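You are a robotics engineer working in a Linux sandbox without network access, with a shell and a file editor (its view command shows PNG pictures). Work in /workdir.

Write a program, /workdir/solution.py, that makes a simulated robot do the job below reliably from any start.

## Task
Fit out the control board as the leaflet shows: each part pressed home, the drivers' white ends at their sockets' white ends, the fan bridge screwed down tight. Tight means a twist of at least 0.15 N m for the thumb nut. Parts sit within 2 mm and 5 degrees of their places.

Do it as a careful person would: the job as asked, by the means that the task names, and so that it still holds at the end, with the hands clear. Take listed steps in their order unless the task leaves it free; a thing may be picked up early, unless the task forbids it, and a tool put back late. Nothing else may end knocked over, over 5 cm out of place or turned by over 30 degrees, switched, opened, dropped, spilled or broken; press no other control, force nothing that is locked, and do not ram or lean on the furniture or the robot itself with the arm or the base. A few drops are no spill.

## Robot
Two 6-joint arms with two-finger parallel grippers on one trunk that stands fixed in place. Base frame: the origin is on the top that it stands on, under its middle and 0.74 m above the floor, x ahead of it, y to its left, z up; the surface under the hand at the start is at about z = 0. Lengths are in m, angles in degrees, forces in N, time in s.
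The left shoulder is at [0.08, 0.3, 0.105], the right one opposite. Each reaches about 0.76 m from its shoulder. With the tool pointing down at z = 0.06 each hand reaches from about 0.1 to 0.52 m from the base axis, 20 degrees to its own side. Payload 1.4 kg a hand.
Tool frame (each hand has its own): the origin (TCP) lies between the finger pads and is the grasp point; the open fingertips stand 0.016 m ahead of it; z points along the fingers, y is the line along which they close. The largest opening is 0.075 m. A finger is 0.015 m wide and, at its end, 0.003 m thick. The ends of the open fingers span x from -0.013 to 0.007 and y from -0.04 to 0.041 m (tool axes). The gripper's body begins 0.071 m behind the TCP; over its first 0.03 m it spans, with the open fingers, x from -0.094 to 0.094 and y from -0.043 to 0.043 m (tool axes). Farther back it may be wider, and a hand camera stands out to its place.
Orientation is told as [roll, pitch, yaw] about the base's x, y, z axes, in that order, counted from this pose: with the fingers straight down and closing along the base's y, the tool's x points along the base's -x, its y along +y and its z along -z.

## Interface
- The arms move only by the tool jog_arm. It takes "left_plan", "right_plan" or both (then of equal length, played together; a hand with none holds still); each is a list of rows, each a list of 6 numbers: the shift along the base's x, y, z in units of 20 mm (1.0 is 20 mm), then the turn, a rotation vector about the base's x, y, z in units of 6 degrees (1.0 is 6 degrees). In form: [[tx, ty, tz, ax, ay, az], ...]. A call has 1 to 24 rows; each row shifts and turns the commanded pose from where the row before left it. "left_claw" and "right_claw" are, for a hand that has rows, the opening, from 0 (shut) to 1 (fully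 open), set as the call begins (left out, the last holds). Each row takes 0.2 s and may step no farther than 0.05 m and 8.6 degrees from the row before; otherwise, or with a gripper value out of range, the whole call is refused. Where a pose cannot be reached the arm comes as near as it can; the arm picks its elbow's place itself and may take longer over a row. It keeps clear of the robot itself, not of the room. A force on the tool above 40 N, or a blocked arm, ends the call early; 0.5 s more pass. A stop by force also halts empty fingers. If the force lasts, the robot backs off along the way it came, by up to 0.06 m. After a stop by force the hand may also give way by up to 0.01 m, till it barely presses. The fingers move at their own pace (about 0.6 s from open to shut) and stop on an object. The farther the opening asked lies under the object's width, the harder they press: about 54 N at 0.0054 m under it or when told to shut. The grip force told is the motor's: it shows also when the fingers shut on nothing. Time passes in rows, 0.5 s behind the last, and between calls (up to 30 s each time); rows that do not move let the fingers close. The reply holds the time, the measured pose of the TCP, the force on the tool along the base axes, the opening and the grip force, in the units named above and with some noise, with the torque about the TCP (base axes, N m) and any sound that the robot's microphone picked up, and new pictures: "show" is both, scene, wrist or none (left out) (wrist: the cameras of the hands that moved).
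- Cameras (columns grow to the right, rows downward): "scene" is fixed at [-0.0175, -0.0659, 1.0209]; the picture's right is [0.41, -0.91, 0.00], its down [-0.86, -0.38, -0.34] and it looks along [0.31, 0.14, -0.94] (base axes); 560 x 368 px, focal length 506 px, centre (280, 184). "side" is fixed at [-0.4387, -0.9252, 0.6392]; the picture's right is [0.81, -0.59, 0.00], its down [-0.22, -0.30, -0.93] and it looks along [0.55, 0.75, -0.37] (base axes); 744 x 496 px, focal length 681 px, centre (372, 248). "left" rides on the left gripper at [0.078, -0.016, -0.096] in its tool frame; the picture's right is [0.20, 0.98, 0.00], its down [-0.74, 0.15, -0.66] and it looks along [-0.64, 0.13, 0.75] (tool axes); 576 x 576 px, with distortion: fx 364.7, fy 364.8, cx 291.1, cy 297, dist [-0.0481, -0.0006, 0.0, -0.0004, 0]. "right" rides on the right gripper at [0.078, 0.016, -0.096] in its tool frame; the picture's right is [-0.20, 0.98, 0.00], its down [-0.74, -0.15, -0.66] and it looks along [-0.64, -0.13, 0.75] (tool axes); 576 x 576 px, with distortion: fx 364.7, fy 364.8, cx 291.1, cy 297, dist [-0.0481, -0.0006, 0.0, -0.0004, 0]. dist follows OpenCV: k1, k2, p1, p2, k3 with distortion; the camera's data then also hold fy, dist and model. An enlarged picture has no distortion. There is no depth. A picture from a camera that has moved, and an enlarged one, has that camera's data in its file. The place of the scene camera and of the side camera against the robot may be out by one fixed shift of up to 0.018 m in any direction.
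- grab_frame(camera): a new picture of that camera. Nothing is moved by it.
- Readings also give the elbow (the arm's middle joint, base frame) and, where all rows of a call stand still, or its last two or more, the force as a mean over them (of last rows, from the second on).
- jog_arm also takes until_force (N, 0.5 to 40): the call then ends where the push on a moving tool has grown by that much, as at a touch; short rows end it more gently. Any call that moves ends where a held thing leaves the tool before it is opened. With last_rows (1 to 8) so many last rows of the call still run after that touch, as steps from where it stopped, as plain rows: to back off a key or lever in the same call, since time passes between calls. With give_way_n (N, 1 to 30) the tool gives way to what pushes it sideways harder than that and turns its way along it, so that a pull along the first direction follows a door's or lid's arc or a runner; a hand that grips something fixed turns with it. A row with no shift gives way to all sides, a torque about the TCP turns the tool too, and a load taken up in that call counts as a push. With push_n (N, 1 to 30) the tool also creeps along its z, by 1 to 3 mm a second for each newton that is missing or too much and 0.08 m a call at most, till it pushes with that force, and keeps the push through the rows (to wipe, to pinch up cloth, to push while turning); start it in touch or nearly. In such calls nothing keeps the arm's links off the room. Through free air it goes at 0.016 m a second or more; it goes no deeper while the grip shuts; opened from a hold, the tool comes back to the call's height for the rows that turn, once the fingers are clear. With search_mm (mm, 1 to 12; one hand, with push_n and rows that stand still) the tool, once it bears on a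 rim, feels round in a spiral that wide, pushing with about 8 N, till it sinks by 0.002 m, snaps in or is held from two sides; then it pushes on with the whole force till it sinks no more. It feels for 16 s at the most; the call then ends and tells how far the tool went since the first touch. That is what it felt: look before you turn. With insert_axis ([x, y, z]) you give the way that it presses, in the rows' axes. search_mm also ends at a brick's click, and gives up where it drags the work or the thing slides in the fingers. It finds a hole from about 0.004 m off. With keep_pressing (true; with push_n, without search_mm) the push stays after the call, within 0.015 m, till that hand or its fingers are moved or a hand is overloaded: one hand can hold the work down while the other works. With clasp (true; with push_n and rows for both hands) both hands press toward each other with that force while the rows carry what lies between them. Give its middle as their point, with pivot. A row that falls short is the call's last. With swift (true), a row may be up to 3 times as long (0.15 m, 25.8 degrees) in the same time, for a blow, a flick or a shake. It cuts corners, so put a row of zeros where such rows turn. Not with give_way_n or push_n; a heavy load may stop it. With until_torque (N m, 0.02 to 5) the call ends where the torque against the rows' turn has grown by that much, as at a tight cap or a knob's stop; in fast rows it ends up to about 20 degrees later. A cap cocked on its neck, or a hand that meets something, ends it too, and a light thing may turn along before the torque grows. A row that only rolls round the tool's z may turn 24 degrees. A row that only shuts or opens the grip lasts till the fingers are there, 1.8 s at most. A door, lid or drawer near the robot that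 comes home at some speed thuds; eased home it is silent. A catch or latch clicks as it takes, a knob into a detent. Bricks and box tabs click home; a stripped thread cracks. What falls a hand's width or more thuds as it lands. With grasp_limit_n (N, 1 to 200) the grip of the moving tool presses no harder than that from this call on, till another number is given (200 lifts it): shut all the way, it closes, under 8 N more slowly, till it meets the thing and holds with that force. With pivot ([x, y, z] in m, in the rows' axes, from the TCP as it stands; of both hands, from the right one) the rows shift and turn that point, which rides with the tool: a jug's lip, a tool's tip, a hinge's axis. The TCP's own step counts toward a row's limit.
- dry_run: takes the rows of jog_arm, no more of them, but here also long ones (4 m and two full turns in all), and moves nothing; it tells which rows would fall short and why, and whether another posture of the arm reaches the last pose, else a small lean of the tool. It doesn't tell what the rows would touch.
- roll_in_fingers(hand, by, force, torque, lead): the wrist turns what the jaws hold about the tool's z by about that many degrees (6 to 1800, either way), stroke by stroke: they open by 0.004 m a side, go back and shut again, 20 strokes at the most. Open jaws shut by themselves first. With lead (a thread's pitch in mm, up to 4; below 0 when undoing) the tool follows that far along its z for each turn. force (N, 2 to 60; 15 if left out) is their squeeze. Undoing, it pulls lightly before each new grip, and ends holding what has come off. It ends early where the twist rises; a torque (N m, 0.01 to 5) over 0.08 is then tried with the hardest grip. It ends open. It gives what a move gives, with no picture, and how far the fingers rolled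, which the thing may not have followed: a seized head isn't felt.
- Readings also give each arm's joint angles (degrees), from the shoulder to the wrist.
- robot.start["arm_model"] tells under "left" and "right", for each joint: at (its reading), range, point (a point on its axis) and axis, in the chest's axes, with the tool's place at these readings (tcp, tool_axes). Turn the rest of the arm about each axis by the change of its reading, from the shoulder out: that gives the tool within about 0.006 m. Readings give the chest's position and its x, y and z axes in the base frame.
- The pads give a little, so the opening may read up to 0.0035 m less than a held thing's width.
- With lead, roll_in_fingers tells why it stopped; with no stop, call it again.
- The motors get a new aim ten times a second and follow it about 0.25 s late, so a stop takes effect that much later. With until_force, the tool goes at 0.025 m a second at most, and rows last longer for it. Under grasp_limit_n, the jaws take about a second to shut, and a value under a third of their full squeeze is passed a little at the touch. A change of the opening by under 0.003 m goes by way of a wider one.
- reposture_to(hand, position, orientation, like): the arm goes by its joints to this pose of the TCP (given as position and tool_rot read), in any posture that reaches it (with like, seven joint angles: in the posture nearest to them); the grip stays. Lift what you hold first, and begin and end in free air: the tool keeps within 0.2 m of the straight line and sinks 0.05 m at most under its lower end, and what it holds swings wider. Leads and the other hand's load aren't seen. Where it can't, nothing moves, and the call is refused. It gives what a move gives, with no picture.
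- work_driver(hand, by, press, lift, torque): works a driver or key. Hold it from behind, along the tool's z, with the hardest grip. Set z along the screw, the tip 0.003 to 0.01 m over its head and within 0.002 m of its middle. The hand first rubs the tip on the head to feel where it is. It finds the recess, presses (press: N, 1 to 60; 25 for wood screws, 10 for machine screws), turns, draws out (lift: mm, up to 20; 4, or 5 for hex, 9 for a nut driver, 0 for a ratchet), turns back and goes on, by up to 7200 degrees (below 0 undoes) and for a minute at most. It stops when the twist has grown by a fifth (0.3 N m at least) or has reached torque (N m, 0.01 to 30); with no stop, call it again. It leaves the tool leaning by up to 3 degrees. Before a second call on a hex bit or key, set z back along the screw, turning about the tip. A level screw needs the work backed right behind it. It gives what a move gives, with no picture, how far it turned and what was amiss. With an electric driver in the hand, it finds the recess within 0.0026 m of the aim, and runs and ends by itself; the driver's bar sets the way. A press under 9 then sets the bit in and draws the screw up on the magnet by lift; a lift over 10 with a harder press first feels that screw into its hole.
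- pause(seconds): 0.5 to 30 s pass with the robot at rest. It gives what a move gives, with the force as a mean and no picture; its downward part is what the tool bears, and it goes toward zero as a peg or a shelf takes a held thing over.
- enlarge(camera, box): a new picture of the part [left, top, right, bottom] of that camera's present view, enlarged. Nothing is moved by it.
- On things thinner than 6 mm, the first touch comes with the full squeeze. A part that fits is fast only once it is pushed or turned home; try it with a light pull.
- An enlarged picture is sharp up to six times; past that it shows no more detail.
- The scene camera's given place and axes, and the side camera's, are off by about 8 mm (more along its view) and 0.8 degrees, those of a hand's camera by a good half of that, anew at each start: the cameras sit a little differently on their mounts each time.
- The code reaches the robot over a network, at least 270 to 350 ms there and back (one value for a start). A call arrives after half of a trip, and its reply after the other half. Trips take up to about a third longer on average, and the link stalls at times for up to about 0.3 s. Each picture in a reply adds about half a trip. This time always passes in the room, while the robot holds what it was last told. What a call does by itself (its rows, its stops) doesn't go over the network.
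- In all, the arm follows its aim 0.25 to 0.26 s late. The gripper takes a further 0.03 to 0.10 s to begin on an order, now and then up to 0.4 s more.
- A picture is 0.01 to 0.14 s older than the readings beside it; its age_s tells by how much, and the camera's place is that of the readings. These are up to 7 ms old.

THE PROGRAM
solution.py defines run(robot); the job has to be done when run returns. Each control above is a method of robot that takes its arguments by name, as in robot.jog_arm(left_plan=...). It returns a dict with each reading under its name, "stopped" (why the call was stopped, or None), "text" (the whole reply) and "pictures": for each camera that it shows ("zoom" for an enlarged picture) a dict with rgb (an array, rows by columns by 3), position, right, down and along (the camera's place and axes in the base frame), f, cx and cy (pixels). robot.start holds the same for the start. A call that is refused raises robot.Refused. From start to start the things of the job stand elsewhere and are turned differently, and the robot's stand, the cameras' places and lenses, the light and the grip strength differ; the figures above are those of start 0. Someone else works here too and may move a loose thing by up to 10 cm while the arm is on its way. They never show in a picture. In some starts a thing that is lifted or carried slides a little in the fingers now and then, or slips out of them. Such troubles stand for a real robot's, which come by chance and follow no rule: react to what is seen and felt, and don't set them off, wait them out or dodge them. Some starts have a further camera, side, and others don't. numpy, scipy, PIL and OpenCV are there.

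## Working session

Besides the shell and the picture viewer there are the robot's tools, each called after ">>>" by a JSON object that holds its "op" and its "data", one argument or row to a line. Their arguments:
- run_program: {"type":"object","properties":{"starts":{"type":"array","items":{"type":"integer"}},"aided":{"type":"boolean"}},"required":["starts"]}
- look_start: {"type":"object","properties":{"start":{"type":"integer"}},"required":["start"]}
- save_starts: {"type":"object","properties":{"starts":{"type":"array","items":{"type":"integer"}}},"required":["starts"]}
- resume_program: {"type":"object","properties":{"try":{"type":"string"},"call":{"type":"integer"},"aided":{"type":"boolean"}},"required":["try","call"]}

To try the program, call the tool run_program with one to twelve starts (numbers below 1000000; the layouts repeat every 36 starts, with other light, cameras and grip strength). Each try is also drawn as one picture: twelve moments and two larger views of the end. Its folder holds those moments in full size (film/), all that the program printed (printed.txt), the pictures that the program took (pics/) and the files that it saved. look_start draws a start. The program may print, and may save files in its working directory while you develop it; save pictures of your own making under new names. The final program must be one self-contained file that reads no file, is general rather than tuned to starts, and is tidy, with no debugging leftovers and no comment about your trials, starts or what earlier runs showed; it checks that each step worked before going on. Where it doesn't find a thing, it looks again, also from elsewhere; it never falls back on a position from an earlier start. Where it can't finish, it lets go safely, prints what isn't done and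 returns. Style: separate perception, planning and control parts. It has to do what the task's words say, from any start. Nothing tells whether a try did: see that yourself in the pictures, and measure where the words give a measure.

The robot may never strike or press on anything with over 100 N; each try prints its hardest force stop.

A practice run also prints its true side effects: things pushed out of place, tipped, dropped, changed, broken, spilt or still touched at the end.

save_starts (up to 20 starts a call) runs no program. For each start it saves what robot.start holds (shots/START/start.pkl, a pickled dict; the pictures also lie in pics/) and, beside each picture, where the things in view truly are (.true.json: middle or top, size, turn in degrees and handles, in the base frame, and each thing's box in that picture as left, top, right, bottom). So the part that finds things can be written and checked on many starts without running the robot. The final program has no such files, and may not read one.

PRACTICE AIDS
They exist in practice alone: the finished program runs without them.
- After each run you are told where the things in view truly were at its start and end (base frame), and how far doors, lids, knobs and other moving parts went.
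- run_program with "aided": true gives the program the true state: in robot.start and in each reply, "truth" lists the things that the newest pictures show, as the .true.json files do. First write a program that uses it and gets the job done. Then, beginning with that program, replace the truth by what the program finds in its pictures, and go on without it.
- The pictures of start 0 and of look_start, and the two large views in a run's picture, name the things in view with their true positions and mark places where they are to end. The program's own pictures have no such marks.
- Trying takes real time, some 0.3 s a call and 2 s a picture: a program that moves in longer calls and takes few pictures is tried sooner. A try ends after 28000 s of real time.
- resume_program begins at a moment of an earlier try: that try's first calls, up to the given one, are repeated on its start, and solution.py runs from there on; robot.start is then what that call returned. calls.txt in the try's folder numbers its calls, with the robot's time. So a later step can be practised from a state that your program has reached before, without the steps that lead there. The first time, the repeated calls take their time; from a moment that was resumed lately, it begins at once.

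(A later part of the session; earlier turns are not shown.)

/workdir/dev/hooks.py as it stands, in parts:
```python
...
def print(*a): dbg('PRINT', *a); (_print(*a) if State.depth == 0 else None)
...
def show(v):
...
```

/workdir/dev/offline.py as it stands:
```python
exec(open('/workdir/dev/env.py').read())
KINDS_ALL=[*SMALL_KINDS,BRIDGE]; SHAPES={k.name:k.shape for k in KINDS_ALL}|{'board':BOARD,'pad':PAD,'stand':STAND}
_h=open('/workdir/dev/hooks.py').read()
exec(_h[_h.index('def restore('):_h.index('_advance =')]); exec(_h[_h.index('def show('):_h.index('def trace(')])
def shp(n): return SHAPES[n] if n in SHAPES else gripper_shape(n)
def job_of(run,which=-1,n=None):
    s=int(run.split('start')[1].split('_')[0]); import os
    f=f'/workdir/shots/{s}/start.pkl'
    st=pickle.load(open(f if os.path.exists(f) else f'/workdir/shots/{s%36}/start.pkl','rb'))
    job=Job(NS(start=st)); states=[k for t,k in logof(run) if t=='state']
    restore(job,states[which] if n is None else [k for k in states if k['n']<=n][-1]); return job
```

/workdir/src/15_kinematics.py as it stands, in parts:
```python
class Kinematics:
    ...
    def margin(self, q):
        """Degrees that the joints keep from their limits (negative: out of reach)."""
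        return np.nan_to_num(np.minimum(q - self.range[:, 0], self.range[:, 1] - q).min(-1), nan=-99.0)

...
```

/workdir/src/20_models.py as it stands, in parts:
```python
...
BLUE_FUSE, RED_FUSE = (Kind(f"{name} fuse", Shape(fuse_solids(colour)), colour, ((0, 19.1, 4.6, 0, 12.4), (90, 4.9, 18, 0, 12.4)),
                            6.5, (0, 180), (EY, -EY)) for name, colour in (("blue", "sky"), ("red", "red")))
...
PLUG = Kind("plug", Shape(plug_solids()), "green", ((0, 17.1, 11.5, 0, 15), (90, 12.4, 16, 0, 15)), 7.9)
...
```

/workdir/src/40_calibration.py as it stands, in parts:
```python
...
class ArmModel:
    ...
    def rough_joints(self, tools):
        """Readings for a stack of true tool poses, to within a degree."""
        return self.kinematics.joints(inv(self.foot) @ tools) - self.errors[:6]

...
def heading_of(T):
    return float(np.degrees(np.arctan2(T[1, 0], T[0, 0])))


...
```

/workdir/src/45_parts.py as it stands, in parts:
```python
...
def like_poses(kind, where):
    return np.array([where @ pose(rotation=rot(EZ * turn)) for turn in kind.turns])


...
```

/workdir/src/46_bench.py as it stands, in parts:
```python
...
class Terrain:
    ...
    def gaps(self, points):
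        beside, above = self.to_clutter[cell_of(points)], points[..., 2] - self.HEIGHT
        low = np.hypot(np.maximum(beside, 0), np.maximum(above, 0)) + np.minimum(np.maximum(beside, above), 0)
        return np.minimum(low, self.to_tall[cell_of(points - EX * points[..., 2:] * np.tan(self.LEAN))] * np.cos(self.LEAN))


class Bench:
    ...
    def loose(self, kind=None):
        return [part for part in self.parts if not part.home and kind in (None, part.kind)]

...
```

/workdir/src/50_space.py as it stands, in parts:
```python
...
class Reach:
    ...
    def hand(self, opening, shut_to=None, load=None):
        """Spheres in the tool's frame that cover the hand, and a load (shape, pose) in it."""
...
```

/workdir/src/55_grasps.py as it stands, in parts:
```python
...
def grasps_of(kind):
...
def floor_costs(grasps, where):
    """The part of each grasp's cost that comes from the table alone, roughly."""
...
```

```bash
cd /workdir && cat dev/t52.py dev/truth.py dev/env.py; cat src/15_kinematics.py src/46_bench.py
```

```text
exec(open('/workdir/dev/offline.py').read())
job=job_of('020_start12',n=152)
rng=np.random.default_rng(int(sys.argv[1]))
part=[p for p in job.bench.loose(BLUE_DRIVER) if np.linalg.norm(p.middle-(235,-59,8))<9][0]
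def settle(kind,T):
    up=max(list(kind.rests)+[-EZ],key=lambda u:u@T[2,:3])
    if kind in (BLUE_DRIVER,) and abs(up[0])+max(up[1],0)>0.9: up=unit(up-0.046*EZ)
    R=rot(rng.normal(0,0.7,3))@rot_between(T[:3,:3]@up,EZ)@T[:3,:3]; m=apply(T,kind.shape.centre)
    p=m-R@kind.shape.centre+np.r_[rng.normal(0,1,2),0]; p[2]=-(kind.shape.corners@R[2]).min()
    return pose(p,R)
for kind,seat in ((BLUE_DRIVER,STEPS[0][0][2]),(PLUG,STEPS[2][1][2]),(RELAY,STEPS[2][0][2]),(BLUE_FUSE,STEPS[1][0][2])):
  part.kind=kind; seat=job.bench.board@pose(seat)
  for up in ([EX,EY,-EY,-EZ] if kind is not BLUE_FUSE else [EY,EY]):
    spot=[(235,-60),(150,-130),(280,170),(440,-220)][rng.integers(4)]
    part.pose=settle(kind,resting_pose(kind,spot,up,rng.uniform(0,360))); part.rests=(); t=time.process_time()
    print(kind.name,up,spot)
    for step in range(6):
        m=job.plan(part,lambda p:p.toward(part.pose,seat,part.rests))
        print('    ',show(m),'%.0f s'%(time.process_time()-t),flush=True)
        if m is None or m.final: break
        part.rests+=(m.target[2,:3],); part.pose=settle(kind,m.target)
import json,glob,numpy as np
def things(s):
    out=[]
    for f in glob.glob(f'/workdir/shots/{s}/pics/*.true.json'):
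        for t in json.load(open(f))['things']:
            if not any(o['name']==t['name'] and o['centre']==t['centre'] for o in out): out.append(t)
    return out
if __name__=='__main__':
    import collections
    allt=collections.defaultdict(list)
    for s in range(36):
        T=things(s)
        c=collections.Counter(t['name'] for t in T)
        print(s, sum(c[k] for k in ['stepper driver','terminal plug','blade fuse','plug-in relay','thumb nut','fan bridge']), [(t['name'][:9],t['centre'],t['yaw'],t['tilt'],t['foot_top_z']) for t in T if t['name'] in ('stepper driver','terminal plug','plug-in relay','thumb nut','fan bridge','blade fuse') and (t['tilt'] not in ((0,) if t['name']!='blade fuse' else (87,)) or t['foot_top_z'][0]>0.001 and t['name']!='stepper driver')])
        for t in T: allt[t['name']].append(t['centre']+[t['yaw'],t['tilt']])
    for k,v in allt.items():
        v=np.array(v); print(k,len(v),v.min(0),v.max(0))
    im=np.full((800,1400,3),255,np.uint8)
    import cv2
    col={'stepper driver':(255,0,0),'terminal plug':(0,160,0),'blade fuse':(0,0,255),'plug-in relay':(0,200,255),'thumb nut':(100,100,100),'fan bridge':(0,100,255),'parts stand':(0,0,0),'antistatic pad':(255,0,255)}
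    P=lambda x,y:(int(700-y*1300),int(780-x*1300))
    for k in col:
        for v in allt[k]:
            cv2.circle(im,P(*v[:2]),5,col[k],-1)
            if k=='fan bridge':
                d=np.array([np.cos(np.radians(v[3])),np.sin(np.radians(v[3]))])*0.086
                cv2.line(im,P(*(np.array(v[:2])+d)),P(*(np.array(v[:2])-d)),col[k],1)
    for x in np.arange(0,0.61,0.1): cv2.line(im,P(x,-.5),P(x,.5),(200,200,200)); cv2.putText(im,f'{x:.1f}',P(x,.52),0,.5,(0,0,0))
    for y in np.arange(-.5,0.51,0.1): cv2.line(im,P(0,y),P(.6,y),(200,200,200)); cv2.putText(im,f'{y:.1f}',P(0,y),0,.5,(0,0,0))
    cv2.circle(im,P(.06,.3),20,(0,0,0));cv2.circle(im,P(.06,-.3),20,(0,0,0))
    cv2.imwrite('/workdir/tmp/a.png',im)
import sys,pickle,time,glob
sys.path.insert(0,'/workdir/dev')
for f in sorted(glob.glob('/workdir/src/*.py')): exec(compile(open(f).read(),f,'exec'))
from util import pics
from types import SimpleNamespace as NS
np.set_printoptions(precision=2,suppress=True,linewidth=170)
def unpack(p):
    return View(dict(rgb=cv2.imdecode(p['png'],1),f=p['f'],cx=p['cx'],cy=p['cy']),p['camera'])
def logof(run):
    f=open(f'/workdir/runs/{run}/log.pkl','rb'); out=[]
    try:
        while True: out.append(pickle.load(f))
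    except (EOFError,pickle.UnpicklingError): pass
    return out[0] if len(out)==1 and isinstance(out[0],list) else out
def bgr(view): return np.clip(view.rgb[...,::-1],0,255).astype(np.uint8).copy()
def draw(view,shape,T,im=None,col=(0,255,255),blockers=()):
    im=bgr(view) if im is None else im
    o=Outline(view,shape,T,3,blockers)
    for p in o.pixels: im[int(round(p[1])),int(round(p[0]))]=col
    return im
def tile(ims,c,out,sc=1):
    h=max(i.shape[0] for i in ims); w=max(i.shape[1] for i in ims); r=(len(ims)+c-1)//c
    m=np.zeros((r*h,c*w,3),np.uint8)
    for k,i in enumerate(ims): m[k//c*h:k//c*h+i.shape[0],k%c*w:k%c*w+i.shape[1]]=i
    cv2.imwrite(out,cv2.resize(m,None,fx=sc,fy=sc,interpolation=cv2.INTER_AREA))
import json
def picfile(f):
    p=json.load(open(f[:-4]+'.json')); p['rgb']=cv2.imread(f)[...,::-1].copy()
    for k in('position','right','down','along'): p[k]=np.array(p[k])
    return p
def scatter(series,xr,yr,size=(300,230),xstep=1,ystep=0.5,title=''):
    im=np.full((size[1],size[0],3),255,np.uint8)
    X=lambda x:int((x-xr[0])/(xr[1]-xr[0])*(size[0]-1)); Y=lambda y:int((yr[1]-y)/(yr[1]-yr[0])*(size[1]-1))
    for x in np.arange(np.ceil(xr[0]/xstep)*xstep,xr[1],xstep): cv2.line(im,(X(x),0),(X(x),size[1]),(210,210,210) if abs(x)>1e-9 else (90,90,90))
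    for y in np.arange(np.ceil(yr[0]/ystep)*ystep,yr[1],ystep): cv2.line(im,(0,Y(y)),(size[0],Y(y)),(210,210,210) if abs(y)>1e-9 else (90,90,90))
    for pts,col in series:
        for x,y in pts:
            if np.isfinite(x+y): cv2.circle(im,(X(x),Y(y)),2,col,-1)
    cv2.putText(im,title,(3,12),0,0.45,(0,0,0)); cv2.rectangle(im,(0,0),(size[0]-1,size[1]-1),(0,0,0))
    return im


class Kinematics:
    """The six joints of one arm in closed form."""

    def __init__(self, model, chest):
        moving = [i for i, (lo, hi) in enumerate(model["range"]) if hi - lo > 5]
        self.at, self.range = np.array(model["at"])[moving], np.array(model["range"])[moving]
        self.points = (np.array(model["point"])[moving] + chest) * 1000
        self.axes = unit(np.array(model["axis"], float)[moving])
        self.tool = pose((np.array(model["tcp"]) + chest) * 1000, Rotation.from_matrix(np.array(model["tool_axes"]).T).as_matrix())
        P, A = self.points, self.axes
        wrist = P[4] + A[4] * ((P[5] - P[4]) @ A[4])
        self.wrist = apply(inv(self.tool), wrist)
        self.base = np.array([P[0, 0], P[0, 1], P[1, 2]])
        self.shoulder = np.linalg.norm((P[1] - P[0])[:2])
        self.upper, self.fore, self.hand = (np.linalg.norm(v) for v in (P[2] - P[1], P[3] - P[2], wrist - P[3]))
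        raw = self._angles(self.tool)
        side = np.array([-np.sin(raw[0]), np.cos(raw[0]), 0])
        self.sign = np.sign([A[0, 2], *(A[1:4] @ side), A[4] @ np.cross(side, EZ), A[5] @ self.tool[:3, 2]])
        self.zero = self.at - self.sign * np.degrees(raw)

    def _angles(self, tools):
        R = tools[..., :3, :3]
        wrist = tools[..., :3, 3] + R @ self.wrist - self.base
        heading = np.arctan2(wrist[..., 1], wrist[..., 0])
        out = np.stack([np.cos(heading), np.sin(heading), 0 * heading], -1)
        along = R[..., 2]
        lean = np.arcsin(np.clip(along[..., 1] * out[..., 0] - along[..., 0] * out[..., 1], -1, 1))
        dip = np.arctan2(-along[..., 2], np.sum(along * out, -1))
        dip = np.where(dip < -np.pi / 2, dip + 2 * np.pi, dip)
        r = np.sum(wrist * out, -1) - self.shoulder - self.hand * np.cos(dip)
        h = wrist[..., 2] + self.hand * np.sin(dip)
        fold = (r * r + h * h - self.upper ** 2 - self.fore ** 2) / (2 * self.upper * self.fore)
        elbow = np.arccos(np.where(np.abs(fold) <= 1, fold, np.nan))
        shoulder = -np.arctan2(h, r) - np.arctan2(self.fore * np.sin(elbow), self.upper + self.fore * fold)
        up = out * np.sin(dip)[..., None] + EZ * np.cos(dip)[..., None]
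        roll = np.arctan2(np.sum(up * R[..., 1], -1), -np.sum(up * R[..., 0], -1))
        return np.stack([heading, shoulder, elbow, dip - shoulder - elbow, lean, roll], -1)

    def joints(self, tools):
        """Joint angles for one tool pose or a stack of them; nan where out of reach."""
        return self.zero + self.sign * np.degrees(self._angles(tools))

    def margin(self, q):
        """Degrees that the joints keep from their limits (negative: out of reach)."""
        return np.nan_to_num(np.minimum(q - self.range[:, 0], self.range[:, 1] - q).min(-1), nan=-99.0)

    def chain(self, q):
        """A point on each joint's axis, each axis, and the tool pose."""
        T, points, axes = np.eye(4), [], []
        for point, axis, angle in zip(self.points, self.axes, q - self.at):
            points.append(apply(T, point))
            axes.append(T[:3, :3] @ axis)
            turn = rot(axis * angle)
            T = T @ pose(point - turn @ point, turn)
        return np.array(points), np.array(axes), T @ self.tool

    def forward(self, q):
        return self.chain(q)[2]

    def jacobian(self, q, point):
        """Shift of a point that rides with the tool, and the tool's turn, per degree of each joint."""
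        points, axes, _ = self.chain(q)
        return np.r_[np.radians(np.cross(axes, point - points)).T, axes.T]

    def limbs(self, tools):
        """Shoulder, elbow, forearm's end, wrist and wrist motor for a stack of tool poses."""
        heading, shoulder, elbow, bend = np.moveaxis(self._angles(tools)[..., :4, None], -2, 0)
        out = np.cos(heading) * EX + np.sin(heading) * EY
        dips = [shoulder, shoulder + elbow, shoulder + elbow + bend, shoulder + elbow + bend - np.pi / 2]
        links = [length * (out * np.cos(dip) - EZ * np.sin(dip))
                 for length, dip in zip((self.upper, self.fore, self.hand, 45.0), dips)]
        return np.cumsum(np.stack([self.base + self.shoulder * out] + links, -2), axis=-2)


# ======================================================================================
# Perception: maps of the bench
# ======================================================================================

CELL = 2.0
CELLS = np.stack(np.meshgrid(np.arange(0, 720, CELL), np.arange(-540, 540, CELL), indexing="ij"), -1)
NOWHERE = np.zeros(CELLS.shape[:2], bool)
WORK_AREA = (CELLS[..., 0] > 50) & (CELLS[..., 0] < 590) & (np.abs(CELLS[..., 1]) < 384)


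def at_level(height):
    return np.dstack([CELLS, np.full(NOWHERE.shape, float(height))])


def cell_of(points):
    """Row and column of the cells under points."""
    return tuple(np.clip(((points[..., k] - CELLS[0, 0, k]) / CELL + 0.5).astype(int), 0, NOWHERE.shape[k] - 1) for k in (0, 1))


def distance_to(mask):
    return np.minimum(cv2.distanceTransform(np.uint8(~mask), cv2.DIST_L2, 5), 1000) * CELL


def grown(mask, by):
    return distance_to(mask) <= by if by > 0 else distance_to(~mask) > -by


def hull_of(points):
    corners = cv2.convexHull(np.int32((points[:, :2] - CELLS[0, 0])[:, ::-1] / CELL + 0.5))
    return cv2.fillConvexPoly(np.zeros(NOWHERE.shape, np.uint8), corners, 1) > 0


def regions_of(mask, least):
    """The connected regions of a mask that are larger than so many mm2."""
    _, labels, stats, _ = cv2.connectedComponentsWithStats(np.uint8(mask), connectivity=4)
    return [labels == k for k in np.flatnonzero(stats[:, cv2.CC_STAT_AREA] * CELL ** 2 > least) if k]


def union(masks):
    return np.any([NOWHERE, *masks], axis=0)


def clear_pixels(view, blockers):
    """A mask, a sixth of the picture's size, of where the view isn't blocked."""
    grid = np.stack(np.meshgrid(*(np.arange(0, size, 6.0) for size in view.size)), -1)
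    clear = ~view.hidden(grid.reshape(-1, 2), np.inf, blockers).reshape(grid.shape[:2])
    return cv2.erode(np.uint8(clear), np.ones((3, 3)), borderValue=0) > 0


def in_sight(view, clear, points):
    """Which points show in a view with these clear pixels, and not too slantwise."""
    columns, rows = np.moveaxis(np.clip(view.pixels(points) / 6 + 0.5, 0, len(clear) - 1).astype(int), -1, 0)
    return clear[rows, columns] & (unit(view.camera[:3, 3] - points)[..., 2] > 0.62)


class Chart:
    """A wide view redrawn as a map: what it shows, where the bench is bare, and where leaflets stand."""

    def __init__(self, view, blockers):
        self.view, self.blockers, self.clear = view, blockers, clear_pixels(view, blockers)
        self.shown = in_sight(view, self.clear, at_level(0))
        self.image = image = self.level(0)
        brightness, saturation = image.mean(2), np.ptp(image, axis=2) / (image.max(2) + 1)
        slope = np.sqrt(sum(np.sum(cv2.Sobel(image, cv2.CV_32F, a, 1 - a) ** 2, axis=2) for a in (0, 1)) / 3) / 8
        smooth = self.shown & (slope < 0.035 * brightness + 0.5)
        self.ground = np.percentile(np.r_[brightness[smooth & (saturation < 0.25)], 100], 35)
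        dull = (saturation < 0.58) & (brightness > 0.55 * self.ground) & (brightness < 1.4 * self.ground)
        self.pale = self.shown & (brightness > 1.35 * self.ground) & (saturation < 0.3)
        paper = grown(grown(self.pale & (CELLS[..., 0] > 430), 3), -3)
        self.paper = union(hull_of(CELLS[region]) for region in regions_of(grown(grown(paper, -3), 3), 3000))
        self.bare = union(regions_of(smooth & dull & ~self.paper, 800))

    def level(self, height):
        return sample(self.view.blurred(1.0), self.view.pixels(at_level(height)))

    def shadow(self, corners, height):
        """The cells at this height in whose direction the view shows a thing with these corners."""
        eye = self.view.camera[:3, 3]
        return hull_of(eye + (corners - eye) * (height - eye[2]) / np.minimum(corners[:, 2:] - eye[2], -20))

    def marks(self, cue):
        """How much each cell shows a cue (a colour, a gleam or a nut's hole), and the height at which the cells are taken."""
        if cue == "hole":
            height = NUT.shape.hi[:, 2].max()
            grey = self.level(height).mean(2)
            rings = [cv2.warpAffine(grey, np.c_[np.eye(2), offset / CELL], grey.shape[::-1]) for offset in circle(0, 0, 14, 12)]
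            ring = np.min(rings, axis=0)
            return np.clip(1 - grey / (ring + 1), 0, 1) * (ring > 1.2 * self.ground), height
        image = self.level(10)
        behind = cv2.medianBlur(np.uint8(image), 25).astype(np.float32)
        apart = np.linalg.norm(image - behind, axis=2) > 0.25 * np.linalg.norm(behind, axis=2)
        gleaming = (np.ptp(image, axis=2) < 0.25 * image.max(2)) & (image.mean(2) > behind.mean(2))
        return np.float32(gleaming if cue == "gleam" else likeness(image, cue)) * apart, 10

    def seeds(self, cue, known):
        """Points that show a cue, the likeliest first, away from known things (their corners)."""
        marks, height = self.marks(cue)
        visible = in_sight(self.view, self.clear, at_level(height))
        marked = (marks > 0.3) & visible & ~self.paper & ~grown(union(self.shadow(corners, height) for corners in known), 3)
        usable, seeds = grown(visible, -10) & WORK_AREA, []
        for region in regions_of(grown(marked, 2), 0):
            middle, worth = CELLS[region].mean(0), np.sum(marks[region]) * CELL ** 2
            if np.ptp(CELLS[region], axis=0).max() < 62 and usable[cell_of(middle)] and worth > (4 if cue == "hole" else 35):
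                seeds.append((worth, self.view.on_level(self.view.pixels(np.r_[middle, height]), 10)))
        return [point for _, point in sorted(seeds, key=lambda seed: -seed[0])[:6]]


def top_view(shape, material, heading):
    """A pattern to match a shape by from above: positive on this material, negative round the shape."""
    span = np.arange(-int(shape.reach / 4 + 3), int(shape.reach / 4 + 4)) * 4.0
    grid = np.stack(np.meshgrid(span, span, indexing="ij"), -1)
    face, _ = shape.cast(pose((0, 0, 1e4), rot(EX * 180)) @ pose(rotation=rot(EZ * heading)), grid.reshape(-1, 2) * (1e-4, -1e-4))
    face = face.reshape(grid.shape[:2])
    inside = (face >= 0) & (shape.face_materials[face] == MATERIAL_INDEX[material])
    other = (cv2.dilate(np.uint8(face >= 0), np.ones((5, 5))) > 0) & ~inside
    return np.float32(inside / inside.sum() - other / other.sum())


@lru_cache(maxsize=None)
def top_views(shape, material):
    return [(heading, top_view(shape, material, heading)) for heading in range(0, 180, 4)]


def find_flat(charts, shape, material):
    """Fits a large flat thing where the charts together show its colour; None if they don't."""
    alike = [chart.pale & ~chart.paper if material == "metal" else likeness(chart.image, material) * chart.shown for chart in charts]
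    layer = np.float32(np.sum(alike, axis=0) / np.maximum(np.sum([chart.shown for chart in charts], axis=0), 1))[::2, ::2]
    options = []
    for heading, pattern in top_views(shape, material):
        scores = cv2.filter2D(layer, -1, pattern, borderType=cv2.BORDER_CONSTANT) * WORK_AREA[::2, ::2]
        options.append((scores.max(), heading, CELLS[::2, ::2][np.unravel_index(scores.argmax(), scores.shape)]))
    score, heading, middle = max(options, key=lambda option: option[0])
    if score < 0.45:
        return None
    starts = [pose((*middle, 0), rot(EZ * (heading + turn))) for turn in (0, 180)]
    footprint = hull_of(apply(starts[0], shape.corners))
    chart = max(charts, key=lambda each: np.sum(each.shown & footprint))
    if np.sum(chart.shown & footprint) < 0.7 * footprint.sum():
        return None
    fits = [fit_shape(chart.view, shape, start, belief((8, 8, 1), (0.4, 0.4, 5)), 8, chart.blockers) for start in starts]
    best = max(fits, key=lambda fit: fit.evidence)
    return best if best.support > 0.45 else None


class Terrain:
    """What may stand on the bench besides the known things: low clutter, and leaflets that lean back."""
    HEIGHT, LEAN = 42.0, np.radians(21)

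    def __init__(self):
        self.free, self.shown, self.paper = NOWHERE, NOWHERE, NOWHERE
        self.update()

    def update(self):
        clutter = grown(grown(~self.free, -5), 4)
        tall = clutter & (self.paper | ~self.shown & (CELLS[..., 0] > 470))
        self.to_clutter, self.to_tall = (distance_to(mask) - distance_to(~mask) for mask in (clutter, grown(grown(tall, -8), 8)))

    def take(self, charts, known):
        """Takes in charts, and the corners of the things that are known."""
        explained = union(chart.shadow(corners, 0) & chart.shown for chart in charts for corners in known)
        explained |= union(hull_of(corners) for corners in known)
        self.free = union([self.free, grown(explained, 8), *(chart.bare for chart in charts)])
        self.shown = union([self.shown, *(chart.shown for chart in charts)])
        self.paper = union([self.paper, *(chart.paper for chart in charts)])
        self.update()

    def gaps(self, points):
        beside, above = self.to_clutter[cell_of(points)], points[..., 2] - self.HEIGHT
        low = np.hypot(np.maximum(beside, 0), np.maximum(above, 0)) + np.minimum(np.maximum(beside, above), 0)
        return np.minimum(low, self.to_tall[cell_of(points - EX * points[..., 2:] * np.tan(self.LEAN))] * np.cos(self.LEAN))


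class Bench:
    """All that is known of the bench: the board, the other fixtures by their shapes, the parts and the terrain."""

    def __init__(self):
        self.fixtures, self.parts, self.terrain, self.last_seen = {}, [], Terrain(), {}

    @property
    def board(self):
        return self.fixtures[BOARD]

    def missing(self, kind):
        return sum(each is kind for step in STEPS for _, each, _ in step) - sum(part.kind is kind for part in self.parts)

    def loose(self, kind=None):
        return [part for part in self.parts if not part.home and kind in (None, part.kind)]

    def add(self, part):
        """Takes in a part; if that makes one too many, it is the nearest of its kind, which has been moved."""
        if not self.missing(part.kind):
            if not self.loose(part.kind):
                return
            self.parts.remove(min(self.loose(part.kind), key=lambda other: np.linalg.norm(other.middle - part.middle)))
        self.parts.append(part)

    def boxes(self, without=()):
        boxes = [box for shape, where in self.fixtures.items() for box in solid_boxes(shape, where)]
        for part in self.parts:
            if part not in without:
                boxes += (solid_boxes if part.kind is BRIDGE else bounding_boxes)(part.kind.shape, part.pose)
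        return boxes

    def blockers(self, near, without=()):
        """The shapes that may hide something near a point."""
        things = [(part.kind.shape, part.pose) for part in self.parts if part not in without] + list(self.fixtures.items())
        return [(shape, where) for shape, where in things
                if shape not in without and np.linalg.norm(apply(where, shape.centre) - near) < shape.reach + 60]

    def outlines(self):
        """The corners of each thing."""
        return [part.corners for part in self.parts] + [apply(where, shape.corners) for shape, where in self.fixtures.items()]

    def level_under(self, point):
        """The height of the table, or of the fixture's broad face that lies under a point."""
        levels = [0.0]
        for shape, where in self.fixtures.items():
            under = (np.abs(apply(inv(where), point) - (shape.lo + shape.hi) / 2) < (shape.hi - shape.lo) / 2)[:, :2].all(1)
            levels += list(shape.hi[under & ((shape.hi - shape.lo)[:, 0] > 100), 2] - shape.lo[:, 2].min())
        return max(levels)

    def ground(self, part):
        """Sets a part's height so that it rests on what is under it, if it nearly does."""
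        lowest = part.corners[part.corners[:, 2].argmin()]
        drop = lowest[2] - self.level_under(lowest)
        if abs(drop) < 3.0:
            part.pose = shifted(part.pose, -EZ * drop)
```

View /workdir/runs/021_start77/film.png

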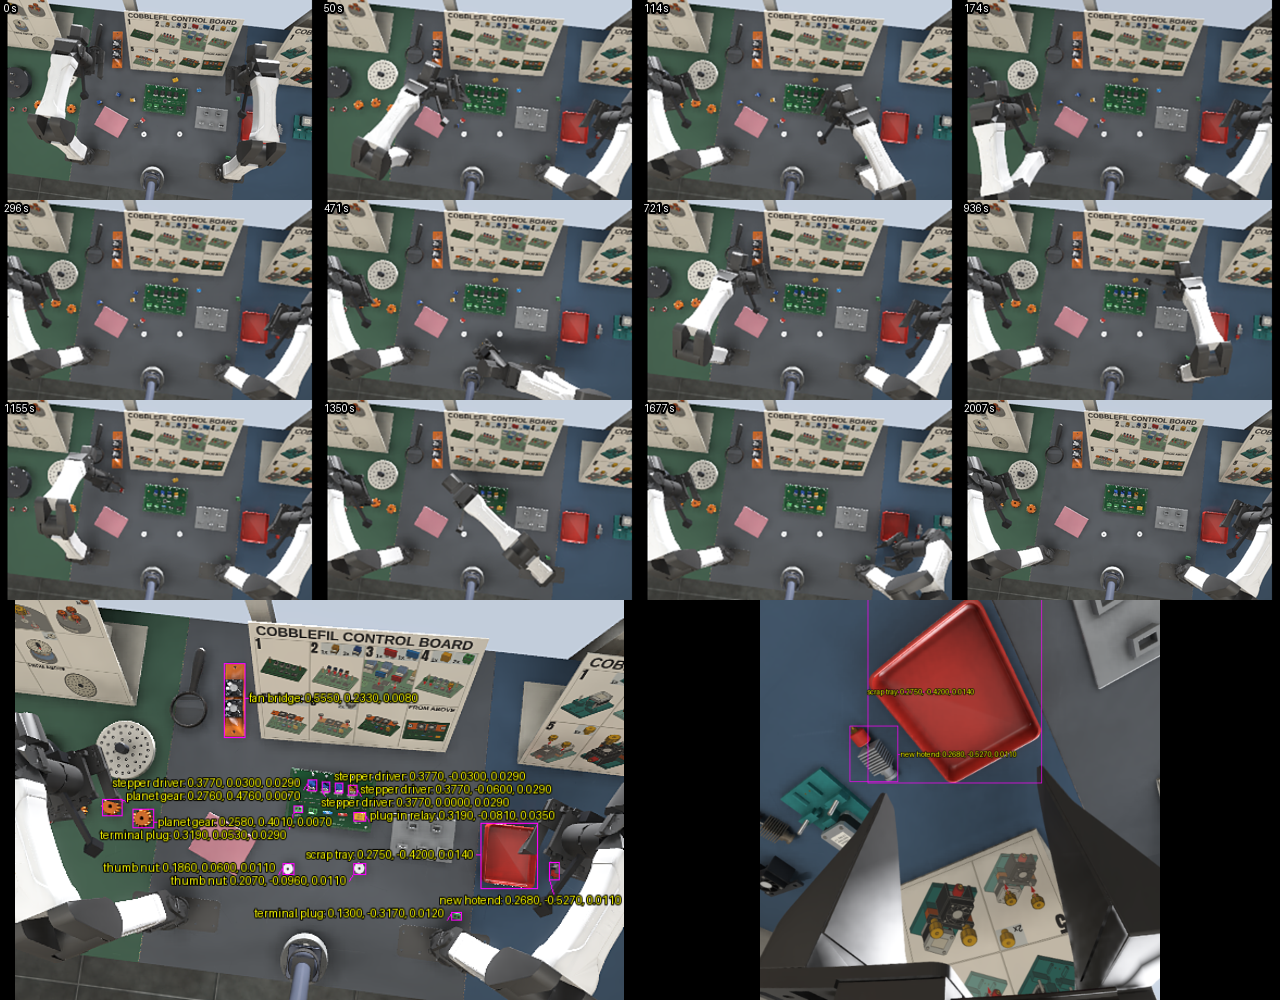

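```bash
cd /workdir && cat src/60_control.py
```

```text
# ======================================================================================
# Control: the arms
# ======================================================================================

class Setback(Exception):
    """A step did not go as planned and has to be tried afresh."""


def tool_pose(position, angles):
    """The pose of a tool that is given in the robot's terms."""
    return pose(np.array(position) * 1000, Rotation.from_euler("xyz", angles, degrees=True).as_matrix() @ DOWN)


class Arm:
    """One arm: its readings, its command, and moves that allow for the friction in its joints."""
    ROW = np.array([20.0, 20.0, 20.0, 6.0, 6.0, 6.0])
    GRAIN = np.array([0.1, 0.1, 0.1, 0.01, 0.01, 0.01])  # the robot rounds each row to this
    PLAY = np.array([0.15, 0.05, 0.05, 0.05, 0.05, 0.05])
    FRICTION = np.array([0.42, 0.74, 0.62, 0.42, 0.5, 0.42])
    STEP_ERROR = np.array([0.15, 0.2, 0.18, 0.1, 0.1, 0.1])
    STIFFNESS = np.array([80.0, 80.0, 80.0, 40.0, 10.0, 10.0])  # N m per radian

    def __init__(self, robot, side, terrain):
        self.robot, self.side = robot, side
        start = robot.start
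        self.lens = start["pictures"][side]
        self.kinematics = Kinematics(start["arm_model"][side], np.array(start["chest position"]))
        self.model = ArmModel(self.kinematics, inv(self.told_tool(start)) @ camera_pose(self.lens))
        self.reach = Reach(self.model, terrain)
        self.q, self.play, self.trim = self.kinematics.joints(self.told_tool(start)), np.zeros(6), np.eye(4)
        self.aim, self.command, self.in_step = self.q, self.told_tool(start), False
        self.lead = {-1: -self.FRICTION, 1: self.FRICTION.copy()}
        self.load, self.held, self.gripped = None, np.eye(4), 0.0  # the part in the fingers, its pose there, their gap
        self.take(start)

    # Readings

    def told_tool(self, reply):
        return tool_pose(reply[self.side + "_position"], reply[self.side + "_tool_rot"])

    def note(self, told_tool):
        q = self.kinematics.joints(told_tool)
        self.play, self.q = np.clip(self.play + (q - self.q) / self.PLAY, -1, 1), q

    def take(self, reply):
        self.note(self.told_tool(reply))
        self.gap, self.torque = reply[self.side + "_finger_gap"] * 1000, reply[self.side + "_torque"]
        return reply

    @property
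    def tool(self):
        return self.trim @ self.model.tool(self.q, self.play)

    @property
    def carried(self):
        return self.tool @ self.held

    @property
    def lag(self):
        """How far the tool is held back from its command."""
        return pose_gap(self.command, self.kinematics.forward(self.q))[0]

    def joints_for(self, tool):
        """Joints for a tool pose, leaned as little as it takes to reach it."""
        axis = unit(np.cross(EZ, tool[:3, 3] - self.kinematics.base))
        for lean in sorted(np.arange(-20, 20.5, 1.0), key=abs):
            q = self.model.joints(inv(self.trim) @ pose(tool[:3, 3], rot(axis * lean) @ tool[:3, :3]), self.play)
            margins = np.minimum(q - self.kinematics.range[:, 0], self.kinematics.range[:, 1] - q)
            if np.all(margins > (-3, 0.8, 6, 0.8, -3, -3)):
                return q
        raise Setback(f"the {self.side} arm can't reach there")

    def view(self, point=None, radius=0.0):
        """A picture of the whole field of the hand's camera, or enlarged round a point."""
        box = np.array([0, 0, 576, 576])
        if point is not None:
            local = apply(inv(self.tool @ self.model.mount), point)
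            half = np.clip(self.lens["f"] * radius / local[2], 48, 288)
            slopes = local[:2] / local[2]
            middle = self.lens["f"] * slopes * (1 - 0.048 * slopes @ slopes) + (self.lens["cx"], self.lens["cy"])
            box = np.tile(np.round(np.clip(middle, half, 576 - half) - half), 2) + np.repeat([0, np.floor(2 * half)], 2)
        picture = self.robot.enlarge(camera=self.side, box=[int(v) for v in np.clip(box, 0, 576)])["pictures"]["zoom"]
        self.note(camera_pose(picture) @ inv(self.model.told_mount))
        return View(picture, self.tool @ self.model.mount)

    def blockers(self):
        """What of the hand stands in its camera's way."""
        return [(gripper_shape(round(self.gap)), self.tool)] + ([(self.load.kind.shape, self.carried)] if self.load else [])

    # Commands

    def call(self, control, **arguments):
        try:
            return self.take(getattr(self.robot, control)(**arguments))
        except self.robot.Refused as refusal:
            raise Setback(f"the {self.side} arm refused: {refusal}") from None

    def jog(self, path, opening=None):
        """Commands the joints along a path, a row or more for each point of it."""
        path = [self.aim, *np.clip(path, self.kinematics.range[:, 0] + 0.3, self.kinematics.range[:, 1] - 0.3)]
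        path = np.concatenate([resample(np.array(pair), self.kinematics, 1.12)[1:] for pair in zip(path[:-1], path[1:])])
        claw = {} if opening is None else {self.side + "_claw": float(np.clip(opening / FULL_OPENING, 0, 1))}
        for first in range(0, len(path), 24):
            command, rows = self.command, []
            for aim in path[first:first + 24]:
                step = np.round(difference(self.kinematics.forward(aim), command) / self.GRAIN) * self.GRAIN
                command = nudged(command, step)
                rows.append((step / self.ROW).tolist())
            reply = self.call("jog_arm", **{self.side + "_plan": rows}, **claw)
            self.aim, self.command = aim, command
            if reply["stopped"] or "out of reach" in reply["text"]:
                self.aim, self.command, self.in_step = self.q, self.told_tool(reply), False
                raise Setback(f"the {self.side} arm stopped early: {reply['stopped'] or 'out of reach'}")
        return reply

    def restart(self):
        """Goes by the joints to where it stands; after that the command is exactly known again."""
        q = np.clip(self.q, self.kinematics.range[:, 0] + 2, self.kinematics.range[:, 1] - 2)
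        tool = self.kinematics.forward(q)
        position = (tool[:3, 3] / 1000).round(4).tolist()
        angles = Rotation.from_matrix(tool[:3, :3] @ DOWN).as_euler("xyz", degrees=True).round(1).tolist()
        self.in_step = True
        self.call("reposture_to", hand=self.side, position=position, orientation=angles, like=np.insert(q, 2, 0.0).tolist())
        self.aim, self.command = q, tool_pose(position, angles)

    def slack(self):
        """The command's lead on the joints at which they have no urge either way."""
        return (self.lead[1] + self.lead[-1]) / 2

    def bearing(self, force, point):
        """The command's lead on the joints with which a point of the tool exerts this force."""
        levers = np.degrees(self.kinematics.jacobian(self.q, point)[:3]) / 1000
        return np.degrees(force @ levers / self.STIFFNESS)

    def follow(self, way, pace=1.0, opening=None, dwell=2, bearing=0.0):
        """Moves along joint waypoints, leading each joint by its friction and by any bearing."""
        path = resample(np.array(way), self.kinematics, pace, ease=np.abs(way[-1] - way[0]).max() > 3) + bearing
        ways, leads = np.zeros(6), []
        for move in np.diff(path, axis=0):
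            ways = np.where(np.abs(move) > 0.02, np.sign(move), ways)
            leads.append(np.select([ways > 0, ways < 0], [self.lead[1], self.lead[-1]], self.slack()))
        commands = path[1:] + leads
        self.jog([*commands, *[commands[-1]] * dwell, path[-1] + self.slack()], opening)

    def glide(self, tool, pace=0.3):
        """Moves the tool along a straight line."""
        start = self.tool
        step = difference(tool, start)
        count = int(np.linalg.norm(step[:3]) / 10) + 1
        self.follow([self.q] + [self.joints_for(nudged(start, step * (k + 1) / count)) for k in range(count)], pace)

    def rise(self, shift, pace=0.3):
        """Shifts the tool as nearly as the arm can."""
        self.follow([self.q] + [self.reach.lifted(self.q, shift * share) for share in (0.25, 0.5, 0.75, 1)], pace, dwell=1)

    def nudge(self, step):
        """Turns the joints by small amounts, and learns from how far they went."""
        before = self.q
        self.follow([before, before + step])
        for joint in np.flatnonzero(np.abs(step) > 0.02):
            way = int(np.sign(step[joint]))
            lead = self.lead[way][joint] + np.clip(0.4 * (before[joint] + step[joint] - self.q[joint]), -0.1, 0.1)
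            self.lead[way][joint] = way * np.clip(way * lead, 0.35 * self.FRICTION[joint], 1.7 * self.FRICTION[joint])

    def settle(self, tool, tolerance, point=(0, 0, 0), rounds=5):
        """Brings a point of the tool to its goal with as few and as light joints as will do; tells if it is there."""
        tolerance = np.asarray(tolerance, float)
        for remaining in range(rounds, -1, -1):
            now = self.tool @ pose(point)
            error = difference(tool @ pose(point), now) / tolerance
            if np.abs(error).max() <= 1 or not remaining:
                return np.abs(error).max() <= 1
            J = self.kinematics.jacobian(self.q + self.model.errors[:6], now[:3, 3]) / tolerance[:, None]
            options = []
            for used in itertools.product((0.0, 1.0), repeat=6):
                A = J * used
                step = np.linalg.solve(A.T @ A + 0.01 * np.eye(6), A.T @ error)
                options.append((np.sum((error - A @ step) ** 2) + np.sum((A * self.STEP_ERROR) ** 2) + 1e6 * (not any(used)), step))
            self.nudge(min(options, key=lambda option: option[0])[1])

    def raised(self, tool, height):
        """The pose from which the shoulder alone brings the tool down by this height to the one given."""
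        q = self.joints_for(tool)
        q[1] += height / self.kinematics.jacobian(q, tool[:3, 3])[2, 1]
        return self.trim @ self.model.tool(q, self.play)

    def lower(self, level):
        """Lowers the tool to a level, or till it rests lightly on something, by the shoulder alone."""
        rate = self.kinematics.jacobian(self.q, self.tool[:3, 3])[2, 1]
        command, way = self.q + self.slack(), -np.sign(rate)
        command[1] = self.q[1] + way * 0.7 * self.FRICTION[1]
        for attempt in range(4):
            above, before = self.tool[2, 3] - level, self.q[1]
            if above < 0.5:
                break
            command[1] -= 0.9 * min(above, 2.5 if attempt else np.inf) / rate
            self.jog([*np.linspace(self.aim, command, int(above / 2.5) + 2)[1:], command])
            if way * (command[1] - self.q[1]) > self.FRICTION[1] + 0.6 and abs(self.q[1] - before) < 0.15 + (not attempt) * 9:
                break

    def push(self, force, point):
        """Bears down on a point with so many newtons; tells whether a part was heard to snap home."""
        command = self.q + self.slack() + self.bearing(-EZ * force, point)
        return "snap" in self.jog([(self.aim + command) / 2, command, command, command])["text"]

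    def relax(self):
        """Lets go of any push."""
        self.jog(np.linspace(self.aim, self.q + self.slack(), 4)[1:])

    def grip(self, opening):
        self.jog([self.q + self.slack()] * 3, opening)


class Trunk:
    """Both arms; it takes them through free air."""

    def __init__(self, robot, bench):
        self.bench = bench
        self.arms = [Arm(robot, side, bench.terrain) for side in ("left", "right")]
        self.body = [box_between(pose(), (-55, -55, 0), (55, 55, 95)), box_between(pose((0, 0, 60), rot(EY * -19)), (-25, -25, 0), (20, 25, 600)),
                     box_between(pose(), (-150, -260, 0), (0, 260, 150))]
        for arm in self.arms:
            foot = pose((*arm.kinematics.base[:2], 0))
            self.body += [box_between(foot, (-45, -45, 0), (55, 45, 140)), box_between(foot, (-40, -103, 0), (40, 103, 6))]

    def other(self, arm):
        return self.arms[arm is self.arms[0]]

    def nearest(self, point):
        """The arms, first the one that suits a point best."""
        return sorted(self.arms, key=lambda arm: 70 * self.is_parked(arm) - 2 * arm.reach.side * point[1])

    def parking(self, arm):
        return arm.kinematics.joints(pose((270, 420 * arm.reach.side, 170), rot(EZ * 25 * arm.reach.side) @ DOWN))

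    def is_parked(self, arm):
        return np.abs(arm.q - self.parking(arm)).max() < 5

    def boxes(self, arm, without=(), parked=True):
        """Everything besides the terrain that this arm has to keep clear of."""
        other = self.other(arm)
        return self.bench.boxes([*without, arm.load]) + self.body + other.reach.bulk(self.parking(other) if parked else other.q)

    def park(self, arm):
        if not self.is_parked(arm):
            self.move(arm, self.parking(arm))

    def travel(self, arm, goal, opening=None):
        """Takes an arm to these joints, after the other has got out of the way."""
        self.park(self.other(arm))
        self.move(arm, goal, opening)

    def move(self, arm, goal, opening=None):
        hand = arm.reach.hand(max(arm.gap, opening or 0), load=arm.load and (arm.load.kind.shape, arm.held))
        try:
            if not arm.in_step:
                arm.restart()
            way = arm.reach.route(arm.q, goal, hand, self.boxes(arm, parked=False))
            if way is None:
                raise Setback(f"no clear way for the {arm.side} arm")
            arm.trim = np.eye(4)
            arm.follow(way, 0.8 if arm.load else 1.0, opening, dwell=1)
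            if arm.lag > 25:
                arm.relax()
                raise Setback(f"the {arm.side} arm was held back")
        except Setback:
            arm.reach.shunned.append(goal)
            raise
```

```bash
cd /workdir && cat > dev/why.py <<'E'
exec(open('/workdir/dev/offline.py').read())
def why(job,part,spare=11):
    g=grasps_of(part.kind)
    for arm in job.trunk.arms:
        boxes=job.trunk.boxes(arm,[part]); r=arm.reach
        for k,src in enumerate(like_poses(part.kind,part.pose)):
            tools=src@g.poses; fl=np.isfinite(floor_costs(g,src)); q=r.model.rough_joints(tools); m=r.kinematics.margin(q)
            ok=fl&(m>2.5)
            print(arm.side,k,'grasps',len(tools),'floor ok',fl.sum(),'joints ok',ok.sum(),'best margin %.1f'%m[fl].max(), np.round(q[fl][m[fl].argmax()]))
            for w in np.unique(g.widths[ok]):
                rows=np.flatnonzero(ok&(g.widths==w)); gaps=r.gaps(tools[rows],r.hand(w+spare,w),boxes,6)
                b=gaps.min(1).argmax(); names=[str(np.round(x[0][:3,3]))+str(np.round(x[1])) for x in boxes]+['terrain','own','table']
                print('   w',w,'n',len(rows),'free',(gaps.min(1)>0.2).sum(),'best',[(names[j],round(gaps[b,j],1)) for j in np.flatnonzero(gaps[b]<6)],np.round(q[rows[b]]))
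                print('      blockers',[(names[j],int((gaps[:,j]<=0.2).sum())) for j in np.flatnonzero((gaps<=0.2).any(0))])
E
cat > dev/t60.py <<'E'
exec(open('/workdir/dev/why.py').read())
job=job_of('021_start77',n=622)
print(job.trunk.arms[0].kinematics.range.T, job.trunk.arms[1].kinematics.base, [getattr(job.trunk.arms[1].kinematics,a) for a in ('shoulder','upper','fore','hand','wrist')])
part=job.bench.loose(PLUG)[0]; print(show(part), heading_of(part.pose)); why(job,part)
job=job_of('021_start104',n=302)
part=job.bench.loose(BLUE_FUSE)[0]; print(show(part),part.pose); why(job,part)
E
python3 dev/t60.py; cat src/45_parts.py | sed -n 1,200p | grep -n "Kind(" ; grep -n "Kind(" -A2 src/20_models.py
```

```text
[[-148.  -88.    2.  -88.    2. -118.]
 [ 173.  118.  175.   88.  178.  118.]] [  60.1 -300.2  104.9] [np.float64(20.000999975001257), np.float64(263.99403402349833), np.float64(252.26773475813354), np.float64(73.93143384238422), array([ -44.08,   -0.  , -166.35])]
plug@[ 127. -319.   12.] up[ 0. -0.  1.] 83.4754679999169
left 0 grasps 32440 floor ok 7256 joints ok 281 best margin 72.9 [ 80.  45.  78.   4.  76. -12.]
   w 12.4 n 281 free 0 best [('[  65. -300.   70.][50. 45. 70.]', np.float64(-22.9)), ('[  85. -315.  233.][ 45.  45. 177.]', np.float64(-37.4)), ('terrain', np.float64(-0.3)), ('table', np.float64(-0.0))] [ 80.  45.  78.   4.  76. -12.]
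      blockers [('[  65. -300.   70.][50. 45. 70.]', 281), ('[  85. -315.  233.][ 45.  45. 177.]', 281), ('terrain', 277), ('table', 11)]
right 0 grasps 32440 floor ok 7256 joints ok 4166 best margin 26.6 [-12. -20. 148.  61.  90.  -2.]
   w 12.4 n 2667 free 0 best [('[  65. -300.   70.][50. 45. 70.]', np.float64(-13.3)), ('terrain', np.float64(-11.0)), ('own', np.float64(-8.1))] [-70. -12. 148.  67.  80.  29.]
      blockers [('[  65. -300.   70.][50. 45. 70.]', 2667), ('terrain', 2626), ('own', 2599), ('table', 61)]
   w 17.1 n 1499 free 0 best [('terrain', np.float64(-19.5)), ('own', np.float64(-19.5))] [-10.   9. 136.  70.  92.   0.]
      blockers [('[ 288. -231.    2.][70. 48.  2.]', 13), ('[ 264. -277.   10.][14.  8.  6.]', 1), ('[-100.    0.  343.][ 22.  25. 300.]', 4), ('[-75.   0.  75.][ 75. 260.  75.]', 222), ('[  65. -300.   70.][50. 45. 70.]', 1398), ('terrain', 638), ('own', 1499), ('table', 44)]
blue fuse@[482. -45.   2.] up[ 0.  -1.   0.1] [[ -0.2    0.08   0.98 478.65]
 [ -0.98  -0.03  -0.2  -44.33]
 [  0.01  -1.     0.08   2.21]
 [  0.     0.     0.     1.  ]]
left 0 grasps 13912 floor ok 40 joints ok 0 best margin -30.3 [  44.   40.   86.   34.  100. -148.]
left 1 grasps 13912 floor ok 45 joints ok 2 best margin 20.2 [39. 65. 31. 68. 95. 27.]
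   w 19.1 n 2 free 0 best [('terrain', np.float64(4.5)), ('table', np.float64(0.0))] [39. 65. 31. 68. 95. 27.]
      blockers [('table', 2)]
right 0 grasps 13912 floor ok 40 joints ok 0 best margin -11.3 [  41.   34.   94.   36.  107. -129.]
right 1 grasps 13912 floor ok 45 joints ok 10 best margin 32.8 [ 32.  47.  64.  55. 101.  43.]
   w 19.1 n 10 free 0 best [('terrain', np.float64(4.5)), ('table', np.float64(0.0))] [ 32.  47.  64.  55. 101.  43.]
      blockers [('terrain', 8), ('table', 7)]
148:BLUE_DRIVER, GOLD_DRIVER = (Kind(f"{colour} driver", Shape(driver_solids(colour)), colour,
149-                                 ((0, 15.2, 19, 0, 14), (90, 20.4, 15, 0, 9)), 6) for colour in ("blue", "gold"))
150:BLUE_FUSE, RED_FUSE = (Kind(f"{name} fuse", Shape(fuse_solids(colour)), colour, ((0, 19.1, 4.6, 0, 12.4), (90, 4.9, 18, 0, 12.4)),
151-                            6.5, (0, 180), (EY, -EY)) for name, colour in (("blue", "sky"), ("red", "red")))
152:RELAY = Kind("relay", Shape(relay_solids()), "yellow", ((0, 22.6, 14, 0, 25), (90, 15.2, 21, 0, 25)), 9)
153:PLUG = Kind("plug", Shape(plug_solids()), "green", ((0, 17.1, 11.5, 0, 15), (90, 12.4, 16, 0, 15)), 7.9)
154:BRIDGE = Kind("fan bridge", Shape(bridge_solids()), "orange", ((90, 44.2, 30, 0, 6),), STUD_TOP - POST_TOP,
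155-              (0, 180), (EZ,), range(-30, 31, 5), (0.55, 0.8, 0.35))
156:NUT = Kind("thumb nut", Shape(nut_solids(), 0.72), None, ((90, 22.8, 4, 10.5, 21.5), (90, 11.6, 4, 0, 10.4)), STUD_TOP - POST_TOP - PLATE,
157-           tuple(range(0, 360, 15)), (EZ, EX, -EX), range(-180, 180, 10), (0.3, 1.6, 9))
158-SMALL_KINDS = (BLUE_DRIVER, GOLD_DRIVER, RELAY, PLUG, BLUE_FUSE, RED_FUSE, NUT)
```

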